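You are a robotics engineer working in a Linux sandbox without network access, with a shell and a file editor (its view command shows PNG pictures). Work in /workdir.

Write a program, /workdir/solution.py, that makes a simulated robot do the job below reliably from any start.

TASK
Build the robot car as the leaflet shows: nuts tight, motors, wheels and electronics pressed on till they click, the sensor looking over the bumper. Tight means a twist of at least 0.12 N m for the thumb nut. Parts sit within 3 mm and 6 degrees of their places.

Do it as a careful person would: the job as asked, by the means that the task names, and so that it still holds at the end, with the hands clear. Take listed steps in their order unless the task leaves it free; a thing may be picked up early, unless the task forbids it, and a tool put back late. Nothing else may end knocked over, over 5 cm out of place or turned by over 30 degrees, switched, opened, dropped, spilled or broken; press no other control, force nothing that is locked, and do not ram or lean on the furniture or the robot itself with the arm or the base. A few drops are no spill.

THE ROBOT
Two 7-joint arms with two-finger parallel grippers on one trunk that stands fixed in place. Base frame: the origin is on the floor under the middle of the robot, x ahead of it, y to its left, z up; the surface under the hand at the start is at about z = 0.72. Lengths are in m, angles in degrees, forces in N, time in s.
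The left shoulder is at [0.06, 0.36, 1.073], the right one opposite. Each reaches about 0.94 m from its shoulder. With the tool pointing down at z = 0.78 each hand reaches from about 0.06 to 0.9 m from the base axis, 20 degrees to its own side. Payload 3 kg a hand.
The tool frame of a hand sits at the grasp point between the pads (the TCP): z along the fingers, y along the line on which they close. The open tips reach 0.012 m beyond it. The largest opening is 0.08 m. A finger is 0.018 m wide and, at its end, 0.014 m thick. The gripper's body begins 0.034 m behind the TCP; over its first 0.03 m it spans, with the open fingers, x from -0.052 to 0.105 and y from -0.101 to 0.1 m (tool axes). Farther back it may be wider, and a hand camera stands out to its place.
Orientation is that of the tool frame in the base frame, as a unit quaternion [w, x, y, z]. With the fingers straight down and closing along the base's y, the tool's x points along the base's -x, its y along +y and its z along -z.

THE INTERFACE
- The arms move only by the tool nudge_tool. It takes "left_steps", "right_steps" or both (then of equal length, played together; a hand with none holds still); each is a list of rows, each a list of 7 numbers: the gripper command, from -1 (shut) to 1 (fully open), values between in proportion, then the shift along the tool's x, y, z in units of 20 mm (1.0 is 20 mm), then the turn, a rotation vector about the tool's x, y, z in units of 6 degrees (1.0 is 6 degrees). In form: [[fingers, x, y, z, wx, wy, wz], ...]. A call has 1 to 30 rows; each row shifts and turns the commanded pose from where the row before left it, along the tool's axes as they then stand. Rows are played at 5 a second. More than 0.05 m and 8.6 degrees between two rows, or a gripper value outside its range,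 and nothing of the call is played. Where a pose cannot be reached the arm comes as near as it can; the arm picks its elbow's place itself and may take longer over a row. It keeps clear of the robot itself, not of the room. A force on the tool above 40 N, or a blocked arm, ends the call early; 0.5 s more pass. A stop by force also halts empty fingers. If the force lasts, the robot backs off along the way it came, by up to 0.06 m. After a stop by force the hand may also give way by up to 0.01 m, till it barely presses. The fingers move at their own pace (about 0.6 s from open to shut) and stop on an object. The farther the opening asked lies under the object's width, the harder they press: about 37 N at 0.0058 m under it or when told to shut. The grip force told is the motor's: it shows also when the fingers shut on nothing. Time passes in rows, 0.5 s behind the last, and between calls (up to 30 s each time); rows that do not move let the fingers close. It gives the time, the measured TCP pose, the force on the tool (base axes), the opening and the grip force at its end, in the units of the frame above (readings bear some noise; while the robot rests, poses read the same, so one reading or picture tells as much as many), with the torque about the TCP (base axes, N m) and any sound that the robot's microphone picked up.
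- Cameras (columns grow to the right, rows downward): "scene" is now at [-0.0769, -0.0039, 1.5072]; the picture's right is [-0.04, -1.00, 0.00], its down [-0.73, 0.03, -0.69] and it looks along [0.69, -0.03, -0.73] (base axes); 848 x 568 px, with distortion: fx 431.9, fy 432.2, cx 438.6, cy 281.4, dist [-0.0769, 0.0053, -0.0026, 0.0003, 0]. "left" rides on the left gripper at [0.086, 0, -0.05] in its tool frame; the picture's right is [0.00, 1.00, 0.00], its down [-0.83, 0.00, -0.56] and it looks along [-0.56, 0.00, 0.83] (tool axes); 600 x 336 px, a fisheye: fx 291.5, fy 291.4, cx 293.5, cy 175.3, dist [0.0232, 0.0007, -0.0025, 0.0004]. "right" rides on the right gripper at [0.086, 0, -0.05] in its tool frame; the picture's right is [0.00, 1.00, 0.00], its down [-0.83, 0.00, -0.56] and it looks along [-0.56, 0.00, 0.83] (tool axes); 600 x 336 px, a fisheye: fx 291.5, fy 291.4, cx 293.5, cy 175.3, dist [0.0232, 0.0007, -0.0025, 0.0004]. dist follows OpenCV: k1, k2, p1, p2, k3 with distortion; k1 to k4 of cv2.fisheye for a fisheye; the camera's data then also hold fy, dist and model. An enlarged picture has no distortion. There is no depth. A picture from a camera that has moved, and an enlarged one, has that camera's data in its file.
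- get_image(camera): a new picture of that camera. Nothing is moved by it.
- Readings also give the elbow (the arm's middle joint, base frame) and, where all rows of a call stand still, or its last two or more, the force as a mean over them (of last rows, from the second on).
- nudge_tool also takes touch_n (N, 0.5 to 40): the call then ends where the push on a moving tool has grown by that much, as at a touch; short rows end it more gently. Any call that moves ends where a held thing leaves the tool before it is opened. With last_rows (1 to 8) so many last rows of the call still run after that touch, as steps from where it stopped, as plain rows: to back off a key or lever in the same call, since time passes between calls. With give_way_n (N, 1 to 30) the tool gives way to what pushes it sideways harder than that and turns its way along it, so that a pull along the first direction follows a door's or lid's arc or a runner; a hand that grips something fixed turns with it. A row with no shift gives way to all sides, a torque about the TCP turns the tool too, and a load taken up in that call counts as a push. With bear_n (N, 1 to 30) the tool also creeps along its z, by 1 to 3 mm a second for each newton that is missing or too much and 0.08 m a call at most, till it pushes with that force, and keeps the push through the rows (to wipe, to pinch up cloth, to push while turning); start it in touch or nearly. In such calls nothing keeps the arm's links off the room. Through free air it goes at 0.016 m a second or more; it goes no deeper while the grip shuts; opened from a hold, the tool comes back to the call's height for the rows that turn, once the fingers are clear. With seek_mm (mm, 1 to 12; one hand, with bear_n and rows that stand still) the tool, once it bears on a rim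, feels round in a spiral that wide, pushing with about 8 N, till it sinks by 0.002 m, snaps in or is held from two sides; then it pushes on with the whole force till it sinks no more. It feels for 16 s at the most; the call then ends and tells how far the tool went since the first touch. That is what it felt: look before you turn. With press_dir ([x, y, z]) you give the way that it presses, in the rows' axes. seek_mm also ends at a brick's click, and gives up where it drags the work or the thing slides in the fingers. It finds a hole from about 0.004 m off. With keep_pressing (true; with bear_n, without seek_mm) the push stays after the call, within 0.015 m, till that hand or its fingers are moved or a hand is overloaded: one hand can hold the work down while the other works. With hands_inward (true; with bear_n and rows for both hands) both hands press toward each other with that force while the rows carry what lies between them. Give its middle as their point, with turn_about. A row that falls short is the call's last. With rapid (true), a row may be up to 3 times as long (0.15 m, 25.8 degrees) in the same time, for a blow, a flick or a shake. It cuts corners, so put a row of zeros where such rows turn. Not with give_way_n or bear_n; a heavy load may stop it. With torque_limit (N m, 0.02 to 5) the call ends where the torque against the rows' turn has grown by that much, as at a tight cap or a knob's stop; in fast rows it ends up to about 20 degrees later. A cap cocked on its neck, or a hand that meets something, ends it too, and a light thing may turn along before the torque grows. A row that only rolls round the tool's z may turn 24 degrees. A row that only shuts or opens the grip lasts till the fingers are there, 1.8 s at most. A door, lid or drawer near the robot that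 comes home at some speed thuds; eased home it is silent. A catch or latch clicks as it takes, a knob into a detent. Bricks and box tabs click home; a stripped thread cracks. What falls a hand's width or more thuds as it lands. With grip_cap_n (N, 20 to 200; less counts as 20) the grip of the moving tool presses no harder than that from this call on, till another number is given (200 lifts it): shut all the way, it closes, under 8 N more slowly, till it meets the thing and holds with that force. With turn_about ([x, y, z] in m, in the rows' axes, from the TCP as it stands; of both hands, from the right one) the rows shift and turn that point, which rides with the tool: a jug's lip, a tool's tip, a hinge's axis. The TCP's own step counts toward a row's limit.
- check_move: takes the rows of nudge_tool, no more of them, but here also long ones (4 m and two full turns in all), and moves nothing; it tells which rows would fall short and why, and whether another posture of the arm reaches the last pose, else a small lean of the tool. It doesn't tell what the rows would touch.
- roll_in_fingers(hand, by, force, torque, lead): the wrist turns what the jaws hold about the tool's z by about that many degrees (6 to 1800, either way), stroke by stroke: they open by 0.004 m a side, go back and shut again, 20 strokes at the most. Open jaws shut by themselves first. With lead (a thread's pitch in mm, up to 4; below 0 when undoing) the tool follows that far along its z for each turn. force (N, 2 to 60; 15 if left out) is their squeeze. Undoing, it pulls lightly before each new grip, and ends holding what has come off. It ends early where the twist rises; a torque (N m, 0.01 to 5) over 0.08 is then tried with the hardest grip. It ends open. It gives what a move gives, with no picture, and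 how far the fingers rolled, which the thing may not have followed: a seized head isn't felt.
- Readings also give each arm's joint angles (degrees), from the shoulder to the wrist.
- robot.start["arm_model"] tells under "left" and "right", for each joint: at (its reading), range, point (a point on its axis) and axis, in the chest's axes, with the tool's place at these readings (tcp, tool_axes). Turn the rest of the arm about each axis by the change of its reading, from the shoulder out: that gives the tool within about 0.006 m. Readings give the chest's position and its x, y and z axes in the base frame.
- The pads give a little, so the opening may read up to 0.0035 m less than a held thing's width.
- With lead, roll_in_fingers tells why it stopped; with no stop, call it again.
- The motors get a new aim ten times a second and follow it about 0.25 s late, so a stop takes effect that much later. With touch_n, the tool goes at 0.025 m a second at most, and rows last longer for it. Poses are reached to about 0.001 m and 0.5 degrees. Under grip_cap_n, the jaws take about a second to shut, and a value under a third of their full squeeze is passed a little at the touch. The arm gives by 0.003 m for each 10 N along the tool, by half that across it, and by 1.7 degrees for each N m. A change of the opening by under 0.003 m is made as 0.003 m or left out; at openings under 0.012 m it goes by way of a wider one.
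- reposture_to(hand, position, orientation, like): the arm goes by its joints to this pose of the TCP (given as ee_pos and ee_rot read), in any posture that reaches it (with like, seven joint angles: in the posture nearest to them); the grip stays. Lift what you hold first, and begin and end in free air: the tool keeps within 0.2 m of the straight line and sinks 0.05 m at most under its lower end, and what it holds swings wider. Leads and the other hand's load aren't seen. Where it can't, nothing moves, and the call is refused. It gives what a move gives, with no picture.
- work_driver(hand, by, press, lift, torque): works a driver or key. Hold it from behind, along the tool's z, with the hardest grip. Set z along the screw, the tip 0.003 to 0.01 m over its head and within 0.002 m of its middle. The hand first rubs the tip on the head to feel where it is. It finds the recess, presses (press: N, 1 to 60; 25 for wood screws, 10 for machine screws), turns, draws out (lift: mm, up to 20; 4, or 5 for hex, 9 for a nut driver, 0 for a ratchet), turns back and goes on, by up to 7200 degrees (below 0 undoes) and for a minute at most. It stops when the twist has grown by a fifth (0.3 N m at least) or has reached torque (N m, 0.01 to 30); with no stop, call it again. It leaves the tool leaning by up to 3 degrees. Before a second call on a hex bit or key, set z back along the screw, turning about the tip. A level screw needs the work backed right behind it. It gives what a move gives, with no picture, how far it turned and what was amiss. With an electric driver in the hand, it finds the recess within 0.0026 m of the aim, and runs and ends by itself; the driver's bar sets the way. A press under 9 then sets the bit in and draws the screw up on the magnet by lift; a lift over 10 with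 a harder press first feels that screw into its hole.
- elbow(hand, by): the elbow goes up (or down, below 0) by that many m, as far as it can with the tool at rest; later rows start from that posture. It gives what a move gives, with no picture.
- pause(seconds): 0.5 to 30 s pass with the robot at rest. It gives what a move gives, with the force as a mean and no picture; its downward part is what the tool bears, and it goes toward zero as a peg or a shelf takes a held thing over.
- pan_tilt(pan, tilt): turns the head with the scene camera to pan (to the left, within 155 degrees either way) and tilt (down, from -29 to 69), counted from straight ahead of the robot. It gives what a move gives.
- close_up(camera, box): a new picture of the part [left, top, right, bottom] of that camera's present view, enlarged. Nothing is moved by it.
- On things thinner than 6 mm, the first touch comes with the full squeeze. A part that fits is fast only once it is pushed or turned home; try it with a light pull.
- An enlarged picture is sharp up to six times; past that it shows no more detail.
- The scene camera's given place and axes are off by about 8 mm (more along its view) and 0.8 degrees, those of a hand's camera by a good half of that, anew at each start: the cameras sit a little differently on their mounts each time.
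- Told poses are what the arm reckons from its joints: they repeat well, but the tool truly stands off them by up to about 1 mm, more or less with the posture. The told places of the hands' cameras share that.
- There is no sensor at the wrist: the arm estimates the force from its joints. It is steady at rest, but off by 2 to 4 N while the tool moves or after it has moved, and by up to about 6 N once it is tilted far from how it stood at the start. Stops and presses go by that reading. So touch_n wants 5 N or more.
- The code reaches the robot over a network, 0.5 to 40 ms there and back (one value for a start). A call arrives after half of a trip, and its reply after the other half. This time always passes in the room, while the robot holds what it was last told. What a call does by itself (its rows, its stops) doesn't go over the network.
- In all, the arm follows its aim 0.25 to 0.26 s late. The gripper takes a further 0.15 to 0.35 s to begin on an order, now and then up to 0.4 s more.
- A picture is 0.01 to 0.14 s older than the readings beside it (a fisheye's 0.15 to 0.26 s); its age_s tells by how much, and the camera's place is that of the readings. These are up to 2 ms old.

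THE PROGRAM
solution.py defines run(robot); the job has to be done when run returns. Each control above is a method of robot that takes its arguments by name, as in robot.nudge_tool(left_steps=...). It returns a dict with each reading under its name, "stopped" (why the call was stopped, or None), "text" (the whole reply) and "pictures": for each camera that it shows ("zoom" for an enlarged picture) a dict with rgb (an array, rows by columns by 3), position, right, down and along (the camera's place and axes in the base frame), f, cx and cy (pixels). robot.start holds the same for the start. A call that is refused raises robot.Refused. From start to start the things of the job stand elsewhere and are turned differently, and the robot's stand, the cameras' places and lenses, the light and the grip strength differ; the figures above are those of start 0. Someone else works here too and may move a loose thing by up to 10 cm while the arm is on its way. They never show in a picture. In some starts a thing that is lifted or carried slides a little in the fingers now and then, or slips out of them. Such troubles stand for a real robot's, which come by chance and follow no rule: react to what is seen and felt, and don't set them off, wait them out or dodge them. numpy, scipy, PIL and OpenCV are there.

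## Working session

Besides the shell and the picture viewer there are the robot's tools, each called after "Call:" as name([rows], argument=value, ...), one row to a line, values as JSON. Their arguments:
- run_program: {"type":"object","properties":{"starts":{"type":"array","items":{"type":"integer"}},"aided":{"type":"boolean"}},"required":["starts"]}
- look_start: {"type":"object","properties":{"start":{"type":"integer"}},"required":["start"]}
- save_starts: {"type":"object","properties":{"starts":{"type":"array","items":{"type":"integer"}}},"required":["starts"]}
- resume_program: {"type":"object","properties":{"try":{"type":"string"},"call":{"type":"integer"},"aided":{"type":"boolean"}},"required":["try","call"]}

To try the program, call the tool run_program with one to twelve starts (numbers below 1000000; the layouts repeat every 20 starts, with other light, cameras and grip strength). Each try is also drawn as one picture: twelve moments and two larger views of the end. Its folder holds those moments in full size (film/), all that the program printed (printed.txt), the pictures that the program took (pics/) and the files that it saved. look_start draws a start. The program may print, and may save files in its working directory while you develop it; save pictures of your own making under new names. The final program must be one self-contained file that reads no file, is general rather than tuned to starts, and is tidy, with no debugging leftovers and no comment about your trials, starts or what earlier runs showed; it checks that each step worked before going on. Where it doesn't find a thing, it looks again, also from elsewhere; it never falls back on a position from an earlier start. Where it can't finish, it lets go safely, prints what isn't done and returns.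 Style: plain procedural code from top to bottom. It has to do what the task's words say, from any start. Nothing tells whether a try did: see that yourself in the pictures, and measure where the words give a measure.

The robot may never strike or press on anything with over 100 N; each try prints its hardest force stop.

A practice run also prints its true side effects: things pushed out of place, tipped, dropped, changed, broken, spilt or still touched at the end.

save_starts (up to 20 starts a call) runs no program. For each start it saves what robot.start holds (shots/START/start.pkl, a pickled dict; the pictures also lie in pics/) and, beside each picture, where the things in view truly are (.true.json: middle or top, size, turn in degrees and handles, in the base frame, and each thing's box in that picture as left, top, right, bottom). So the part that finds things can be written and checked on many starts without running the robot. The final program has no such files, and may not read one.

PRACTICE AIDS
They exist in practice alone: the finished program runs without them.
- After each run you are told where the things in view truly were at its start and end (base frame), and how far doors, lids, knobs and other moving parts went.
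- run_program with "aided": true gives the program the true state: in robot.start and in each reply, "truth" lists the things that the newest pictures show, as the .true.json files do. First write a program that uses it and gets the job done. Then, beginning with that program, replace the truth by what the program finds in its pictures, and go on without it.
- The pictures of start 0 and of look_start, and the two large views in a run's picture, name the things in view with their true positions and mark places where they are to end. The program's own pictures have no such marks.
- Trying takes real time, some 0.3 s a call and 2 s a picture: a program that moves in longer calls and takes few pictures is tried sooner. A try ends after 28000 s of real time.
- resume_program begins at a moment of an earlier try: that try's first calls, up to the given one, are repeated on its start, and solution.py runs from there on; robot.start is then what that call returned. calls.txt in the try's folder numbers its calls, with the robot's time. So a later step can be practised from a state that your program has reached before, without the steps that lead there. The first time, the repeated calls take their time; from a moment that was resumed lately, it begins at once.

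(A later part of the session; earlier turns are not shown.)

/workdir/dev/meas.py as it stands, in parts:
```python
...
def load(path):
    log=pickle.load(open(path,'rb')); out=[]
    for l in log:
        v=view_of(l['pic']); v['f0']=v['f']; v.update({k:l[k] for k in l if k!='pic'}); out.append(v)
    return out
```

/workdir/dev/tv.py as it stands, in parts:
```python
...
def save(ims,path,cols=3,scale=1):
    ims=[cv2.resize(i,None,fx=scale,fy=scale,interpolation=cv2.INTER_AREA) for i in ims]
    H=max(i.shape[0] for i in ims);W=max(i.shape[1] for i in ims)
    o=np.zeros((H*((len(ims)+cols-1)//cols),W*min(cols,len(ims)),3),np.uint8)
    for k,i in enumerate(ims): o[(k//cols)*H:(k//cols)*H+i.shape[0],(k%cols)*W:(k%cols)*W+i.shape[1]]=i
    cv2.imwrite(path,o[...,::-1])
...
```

View /workdir/start0/pics/000_scene.png

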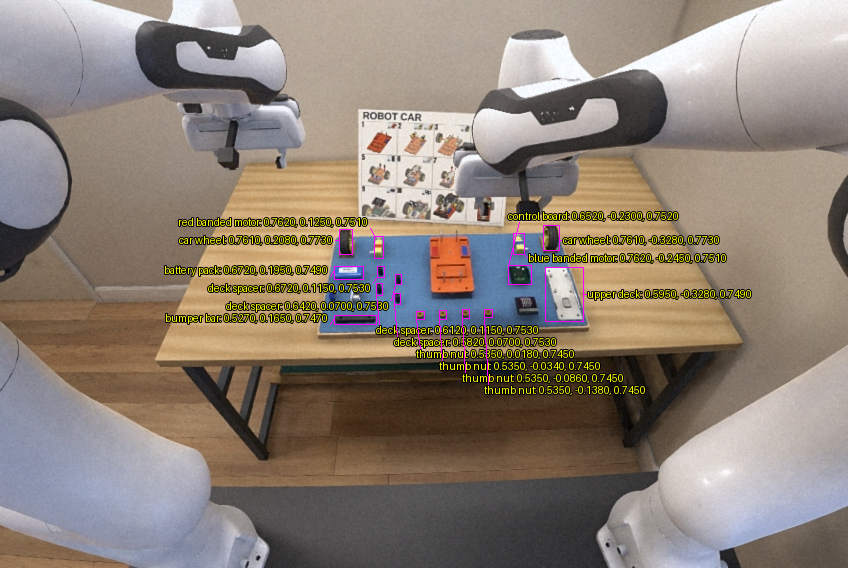

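```bash
cd /workdir; cat dev/z_cal.py; ls runs/006_start8 runs/006_start8/pics | head -40; python -c "
import pickle
D=pickle.load(open('runs/008_start7/log.pkl','rb'))
print(D.keys()); print([(l['name'],l['pic']['rgb'].shape) for l in D['log']])
"; ls shots | head -30; python -c "
import json,glob
print(open(sorted(glob.glob('/workdir/shots/8/pics/*.true.json'))[-1]).read()[:5000])"
```

```text
import pickle,time
np.set_printoptions(precision=2,suppress=True,linewidth=200)
def begin(robot):
    now.update(robot=robot,tool={},width={},force={},opening={h:80. for h in HANDS},mount={c:np.eye(4) for c in HANDS+('scene',)},clearance=100,lens={})
    remember(robot.start)
    for c in HANDS+('scene',):
        t=view_of(robot.start['pictures'][c],c,np.eye(4))['told']; now['lens'][c]=t if c=='scene' else inv(now['tool'][c])@t
def run(robot):
    begin(robot); log=[]
    b=[t for t in robot.start['truth'] if t['name']=='bumper bar'][0]['centre']
    C=frame((b[0]*1000+154,b[1]*1000-225,768)); now['car']=C
    def keep(name,h,v): log.append(dict(name=name,hand=h,width=now['width'][h],**{k:v[k] for k in('told','f','centre','rgb','tool')}))
    for h in HANDS:
        s=SIDE[h]; print(h,now['lens'][h][:3,3])
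        for k,(x,y,z,yaw,tilt) in enumerate(((-70,0,170,0,0),(-70,110,150,0,0),(-70,-100,150,0,0),(-120,0,110,0,0),(-10,30,170,0,10),(0,60,150,-90,0),(-60,60,160,-90,0),(40,60,160,-90,0),(0,40,160,-150,10),(-60,-40,160,45,0),(0,20,180,-30,34),(-130,0,130,0,-20))):
            g=C@frame((x,y*s,z),(0,0,yaw*s))@DOWN@about('y',tilt)
            if not reachable(h,g): print('skip',k,stretch(h,g),twist(h,g)); continue
            travel(h,g); play(h,[row(h)])
            keep(k,h,snap(h,apply(C,SHAPES['chassis']['points']),15))
            if k in (0,):
                for w in (50,20):
                    set_opening(h,w); play(h,[row(h)]*2)
                    keep('fingers',h,snap(h,np.vstack([apply(p,s_['corners'][0]) for s_,p in hand_pieces(now['tool'][h],w)])))
                now['opening'][h]=80.
    pickle.dump(dict(C=C,log=log),open('log.pkl','wb'))
runs/006_start8:
calls.txt
film
film.png
log.pkl
pics
printed.txt
solution.py

runs/006_start8/pics:
000_left.json
000_left.png
000_right.json
000_right.png
000_scene.json
000_scene.png
051_zoom.json
051_zoom.png
052_zoom.json
052_zoom.png
053_zoom.json
053_zoom.png
054_zoom.json
054_zoom.png
055_zoom.json
055_zoom.png
056_zoom.json
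056_zoom.png
057_zoom.json
057_zoom.png
058_right.json
058_right.png
061_zoom.json
061_zoom.png
063_zoom.json
063_zoom.png
065_zoom.json
065_zoom.png
068_zoom.json
068_zoom.png
dict_keys(['C', 'log'])
[('wide', (568, 848, 3)), ('mat', (572, 848, 3)), ('cal', (572, 848, 3)), ('wheelL', (572, 848, 3)), ('motorL', (572, 848, 3)), ('wheelR', (572, 848, 3)), ('motorR', (572, 848, 3)), ('battery', (572, 848, 3)), ('servo', (572, 848, 3)), ('sensor', (572, 848, 3)), ('bumper', (572, 848, 3)), ('spacer', (572, 848, 3)), ('nut', (572, 848, 3)), ('deck', (572, 848, 3)), ('board', (572, 848, 3)), ('shield', (572, 848, 3)), ('cal', (600, 600, 3)), ('cal', (600, 600, 3)), ('cal', (600, 600, 3)), ('cal', (600, 600, 3)), ('cal', (600, 600, 3)), ('cal', (600, 600, 3)), ('over', (600, 600, 3)), ('cal', (600, 600, 3)), ('cal', (600, 600, 3)), ('cal', (600, 600, 3)), ('cal', (600, 600, 3)), ('cal', (600, 600, 3)), ('cal', (600, 600, 3)), ('over', (600, 600, 3))]
0
1
10
11
12
13
14
15
16
17
18
19
2
3
4
5
6
7
8
9
{"time_s": 0.0, "things": [{"name": "battery pack", "centre": [0.522, 0.195, 0.749], "size": [0.068, 0.037, 0.019], "yaw": -90.0, "tilt": 0, "foot_top_z": [0.74, 0.759], "box": [317, 266, 354, 283]}, {"name": "bumper bar", "centre": [0.377, 0.165, 0.747], "size": [0.092, 0.013, 0.014], "yaw": -90.0, "tilt": 0, "foot_top_z": [0.74, 0.754], "box": [317, 333, 369, 344]}, {"name": "upper deck", "centre": [0.445, -0.328, 0.749], "size": [0.056, 0.168, 0.018], "yaw": -90.0, "tilt": 0, "foot_top_z": [0.74, 0.757], "box": [583, 271, 631, 344]}, {"name": "deck spacer", "centre": [0.522, 0.115, 0.753], "size": [0.012, 0.012, 0.026], "yaw": -90.0, "tilt": 0, "foot_top_z": [0.74, 0.766], "box": [371, 266, 380, 280]}, {"name": "deck spacer", "centre": [0.492, 0.07, 0.753], "size": [0.012, 0.012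, 0.026], "yaw": -90.0, "tilt": 0, "foot_top_z": [0.74, 0.766], "box": [394, 279, 401, 292]}, {"name": "deck spacer", "centre": [0.462, 0.115, 0.753], "size": [0.012, 0.012, 0.026], "yaw": -90.0, "tilt": 0, "foot_top_z": [0.74, 0.766], "box": [370, 292, 378, 305]}, {"name": "deck spacer", "centre": [0.432, 0.07, 0.753], "size": [0.012, 0.012, 0.026], "yaw": -90.0, "tilt": 0, "foot_top_z": [0.74, 0.766], "box": [393, 304, 400, 318]}, {"name": "red banded motor", "centre": [0.612, 0.125, 0.751], "size": [0.019, 0.061, 0.022], "yaw": -90.0, "tilt": 0, "foot_top_z": [0.74, 0.762], "box": [368, 226, 379, 254]}, {"name": "car wheel", "centre": [0.611, 0.208, 0.773], "size": [0.066, 0.066, 0.026], "yaw": -180.0, "tilt": 90, "foot_top_z": [0.739, 0.806], "box": [323, 217, 341, 250]}, {"name": "blue banded motor", "centre": [0.612, -0.245, 0.751], "size": [0.019, 0.061, 0.022], "yaw": -90.0, "tilt": 0, "foot_top_z": [0.74, 0.762], "box": [545, 225, 558, 252]}, {"name": "car wheel", "centre": [0.611, -0.328, 0.773], "size": [0.066, 0.066, 0.026], "yaw": 0.0, "tilt": 90, "foot_top_z": [0.739, 0.806], "box": [581, 215, 603, 247]}, {"name": "thumb nut", "centre": [0.385, 0.018, 0.745], "size": [0.018, 0.018, 0.011], "yaw": -90.0, "tilt": 0, "foot_top_z": [0.74, 0.751], "box": [420, 329, 430, 339]}, {"name": "thumb nut", "centre": [0.385, -0.034, 0.745], "size": [0.018, 0.018, 0.011], "yaw": -90.0, "tilt": 0, "foot_top_z": [0.74, 0.751], "box": [449, 328, 458, 339]}, {"name": "thumb nut", "centre": [0.385, -0.086, 0.745], "size": [0.018, 0.018, 0.011], "yaw": -90.0, "tilt": 0, "foot_top_z": [0.74, 0.751], "box": [477, 328, 487, 339]}, {"name": "thumb nut", "centre": [0.385, -0.138, 0.745], "size": [0.018, 0.018, 0.011], "yaw": -90.0, "tilt": 0, "foot_top_z": [0.74, 0.751], "box": [506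, 328, 516, 338]}, {"name": "control board", "centre": [0.502, -0.23, 0.752], "size": [0.048, 0.06, 0.01], "yaw": -90.0, "tilt": 0, "foot_top_z": [0.747, 0.757], "box": [537, 267, 566, 293]}]}
```

```bash
cd /workdir; ls pics runs/003_start8/pics runs/004_start8/pics | head -80; python -c "
import pickle
D=pickle.load(open('runs/006_start8/log.pkl','rb'))
print(type(D)); L=D if isinstance(D,list) else D['log']
print(len(L)); print(L[0].keys()); print([(l.get('name')) for l in L])
"; cat dev/sheet.py
```

```text
pics:

runs/003_start8/pics:
000_left.json
000_left.png
000_right.json
000_right.png
000_scene.json
000_scene.png
003_scene.json
003_scene.png
004_zoom.json
004_zoom.png
005_zoom.json
005_zoom.png
006_zoom.json
006_zoom.png
007_zoom.json
007_zoom.png
008_zoom.json
008_zoom.png
009_zoom.json
009_zoom.png
010_zoom.json
010_zoom.png
011_zoom.json
011_zoom.png
012_zoom.json
012_zoom.png
013_zoom.json
013_zoom.png
014_zoom.json
014_zoom.png

runs/004_start8/pics:
000_left.json
000_left.png
000_right.json
000_right.png
000_scene.json
000_scene.png
004_zoom.json
004_zoom.png
005_zoom.json
005_zoom.png
006_zoom.json
006_zoom.png
009_zoom.json
009_zoom.png
011_zoom.json
011_zoom.png
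013_zoom.json
013_zoom.png
015_zoom.json
015_zoom.png
017_zoom.json
017_zoom.png
019_zoom.json
019_zoom.png
022_zoom.json
022_zoom.png
024_zoom.json
024_zoom.png
028_zoom.json
028_zoom.png
030_zoom.json
030_zoom.png
032_zoom.json
032_zoom.png
034_zoom.json
034_zoom.png
035_right.json
035_right.png
<class 'list'>
119
dict_keys(['name', 'view', 'hand', 'pic', 'r'])
['cal', 'cal', 'cal', 'cal', 'cal', 'cal', 'cal', 'deck', 'deckF', 'deckR', 'board', 'shield', 'chF', 'chR', 'deck', 'deckF', 'deckR', 'board', 'shield', 'chF', 'chR', 'deck', 'deckF', 'deckR', 'board', 'shield', 'chF', 'chR', 'deck', 'deckF', 'deckR', 'board', 'shield', 'chF', 'chR', 'deck', 'deckF', 'deckR', 'board', 'shield', 'chF', 'chR', 'deck', 'deckF', 'deckR', 'board', 'shield', 'chF', 'chR', 'deck', 'deckF', 'deckR', 'board', 'shield', 'chF', 'chR', 'cal', 'cal', 'cal', 'cal', 'cal', 'cal', 'cal', 'wheel', 'motor', 'battery', 'servo', 'sensor', 'bumper', 'spacer', 'nut', 'wheel', 'motor', 'battery', 'servo', 'sensor', 'bumper', 'spacer', 'nut', 'wheel', 'motor', 'battery', 'servo', 'sensor', 'bumper', 'spacer', 'nut', 'wheel', 'motor', 'battery', 'servo', 'sensor', 'bumper', 'spacer', 'nut', 'wheel', 'motor', 'battery', 'servo', 'sensor', 'bumper', 'spacer', 'nut', 'wheel', 'motor', 'battery', 'servo', 'sensor', 'bumper', 'spacer', 'nut', 'wheel', 'motor', 'battery', 'servo', 'sensor', 'bumper', 'spacer', 'nut']
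import sys
from PIL import Image, ImageDraw
def sheet(files,out,cols=3,size=None):
    ims=[Image.open(f).convert('RGB') for f in files]
    if size: ims=[im.resize((size,int(im.height*size/im.width)),Image.LANCZOS) for im in ims]
    W=max(i.width for i in ims);H=max(i.height for i in ims)
    o=Image.new('RGB',(W*cols,H*((len(ims)+cols-1)//cols)))
    for i,im in enumerate(ims):
        o.paste(im,((i%cols)*W,(i//cols)*H))
        ImageDraw.Draw(o).text(((i%cols)*W+3,(i//cols)*H+3),'/'.join(files[i].split('/')[-3::2]) if files[i].count('/')>1 else files[i],fill=(255,255,0))
    o.save(out)
if __name__=='__main__':
    sheet(sys.argv[4:],sys.argv[1],int(sys.argv[2]),int(sys.argv[3]) or None)
```

```bash
cd /workdir; cat > /tmp/s1.py <<'E'
exec(open('/workdir/dev/tv.py').read())
ims=[]
for s in (7,12,26,38):
    D=pickle.load(open(f'runs/008_start{s}/log.pkl','rb'))
    for n in ('wheelL','wheelR','sensor','motorL'):
        l=[l for l in D['log'] if l['name']==n][0]
        ims.append(l['pic']['rgb'][:,138:710])
save(ims,'/tmp/a.png',4,0.6)
E
python /tmp/s1.py
```

```text
(no output)
```

View /tmp/a.png

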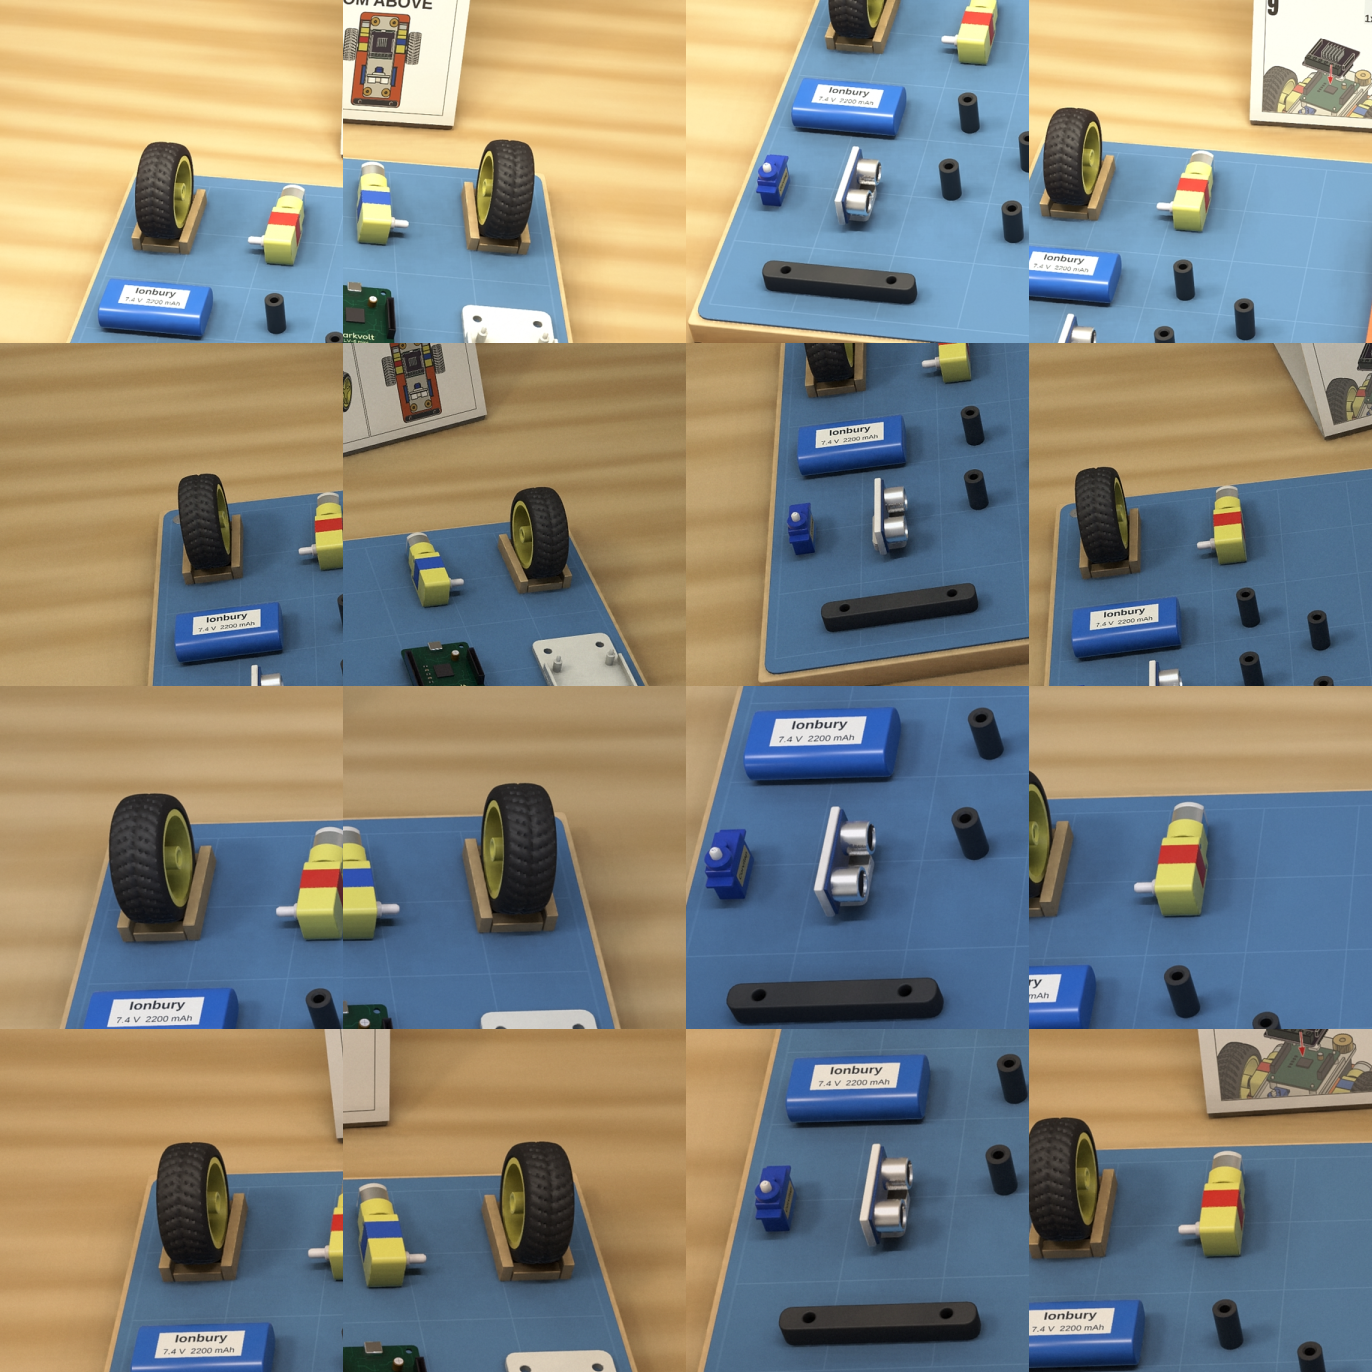

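```bash
cd /workdir; cat > /tmp/s2.py <<'E'
exec(open('/workdir/dev/tv.py').read())
L=pickle.load(open('runs/006_start8/log.pkl','rb'))
ims=[l['pic']['rgb'] for l in L if l['name']=='wheel'][:6]+[l['pic']['rgb'] for l in L if l['name']=='shield'][1:4]+[l['pic']['rgb'] for l in L if l['name']=='board'][1:4]
save(ims,'/tmp/a.png',4,0.6)
print(L[0]['r'])
E
python /tmp/s2.py; sed -n 1,12p runs/009_start22/calls.txt | cut -c1-200
```

```text
{'stopped': None, 'text': "t: 49.7\nleft_ee_pos: [0.4499, 0.4502, 1.0499]\nleft_ee_rot: [0.0, -0.001, 1.0, 0.0]\nleft_ft_force: [-0.5, 0.4, 1.6]\nleft_mean force: [0.0, -0.12, 1.14]\nleft_moment: [0.02, -0.05, -0.04]\nleft_width: 0.08\nleft_grasp_force: 0.1\nleft_joint angles: [-4.7, -24.6, -8.0, 147.1, -3.9, 57.4, -9.8]\nleft_elbow: [0.0021, 0.367, 1.3939]\nright_ee_pos: [0.4687, -0.0598, 0.9291]\nright_ee_rot: [-0.001, -0.002, 1.0, 0.0]\nright_ft_force: [-0.4, -1.2, 3.8]\nright_mean force: [-0.97, -0.85, 2.74]\nright_moment: [0.15, 0.0, 0.04]\nright_width: 0.08\nright_grasp_force: 0.1\nright_joint angles: [23.1, 5.5, 13.2, 135.1, -1.9, 39.6, 37.4]\nright_elbow: [0.1541, -0.3002, 1.3801]\nright joints allow a turn about the tool's z of: [80.0, -250.0]\nchest position: [-0.0001, 0.0001, 1.0731]\nchest axes: [[1.0, 0.0, 0.0001], [0.0, 1.0, 0.0], [-0.0001, 0.0, 1.0]]\nhead pan, tilt: [-0.5, 52.7]", 't': 49.7, 'left_ee_pos': [0.4499, 0.4502, 1.0499], 'left_ee_rot': [0.0, -0.001, 1.0, 0.0], 'left_ft_force': [-0.5, 0.4, 1.6], 'left_mean force': [0.0, -0.12, 1.14], 'left_moment': [0.02, -0.05, -0.04], 'left_width': 0.08, 'left_grasp_force': 0.1, 'left_joint angles': [-4.7, -24.6, -8.0, 147.1, -3.9, 57.4, -9.8], 'left_elbow': [0.0021, 0.367, 1.3939], 'right_ee_pos': [0.4687, -0.0598, 0.9291], 'right_ee_rot': [-0.001, -0.002, 1.0, 0.0], 'right_ft_force':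 [-0.4, -1.2, 3.8], 'right_mean force': [-0.97, -0.85, 2.74], 'right_moment': [0.15, 0.0, 0.04], 'right_width': 0.08, 'right_grasp_force': 0.1, 'right_joint angles': [23.1, 5.5, 13.2, 135.1, -1.9, 39.6, 37.4], 'right_elbow': [0.1541, -0.3002, 1.3801], "right joints allow a turn about the tool's z of": [80.0, -250.0], 'chest position': [-0.0001, 0.0001, 1.0731], 'chest axes': [[1.0, 0.0, 0.0001], [0.0, 1.0, 0.0], [-0.0001, 0.0, 1.0]], 'head pan, tilt': [-0.5, 52.7]}
1 3.2 s nudge_tool
2 5.7 s nudge_tool
3 6.5 s nudge_tool
4 6.5 s close_up
5 8.5 s nudge_tool
6 9.4 s nudge_tool
7 9.4 s close_up
8 11.4 s nudge_tool
9 12.3 s nudge_tool
10 12.4 s close_up
11 14.9 s nudge_tool
12 15.7 s nudge_tool
```

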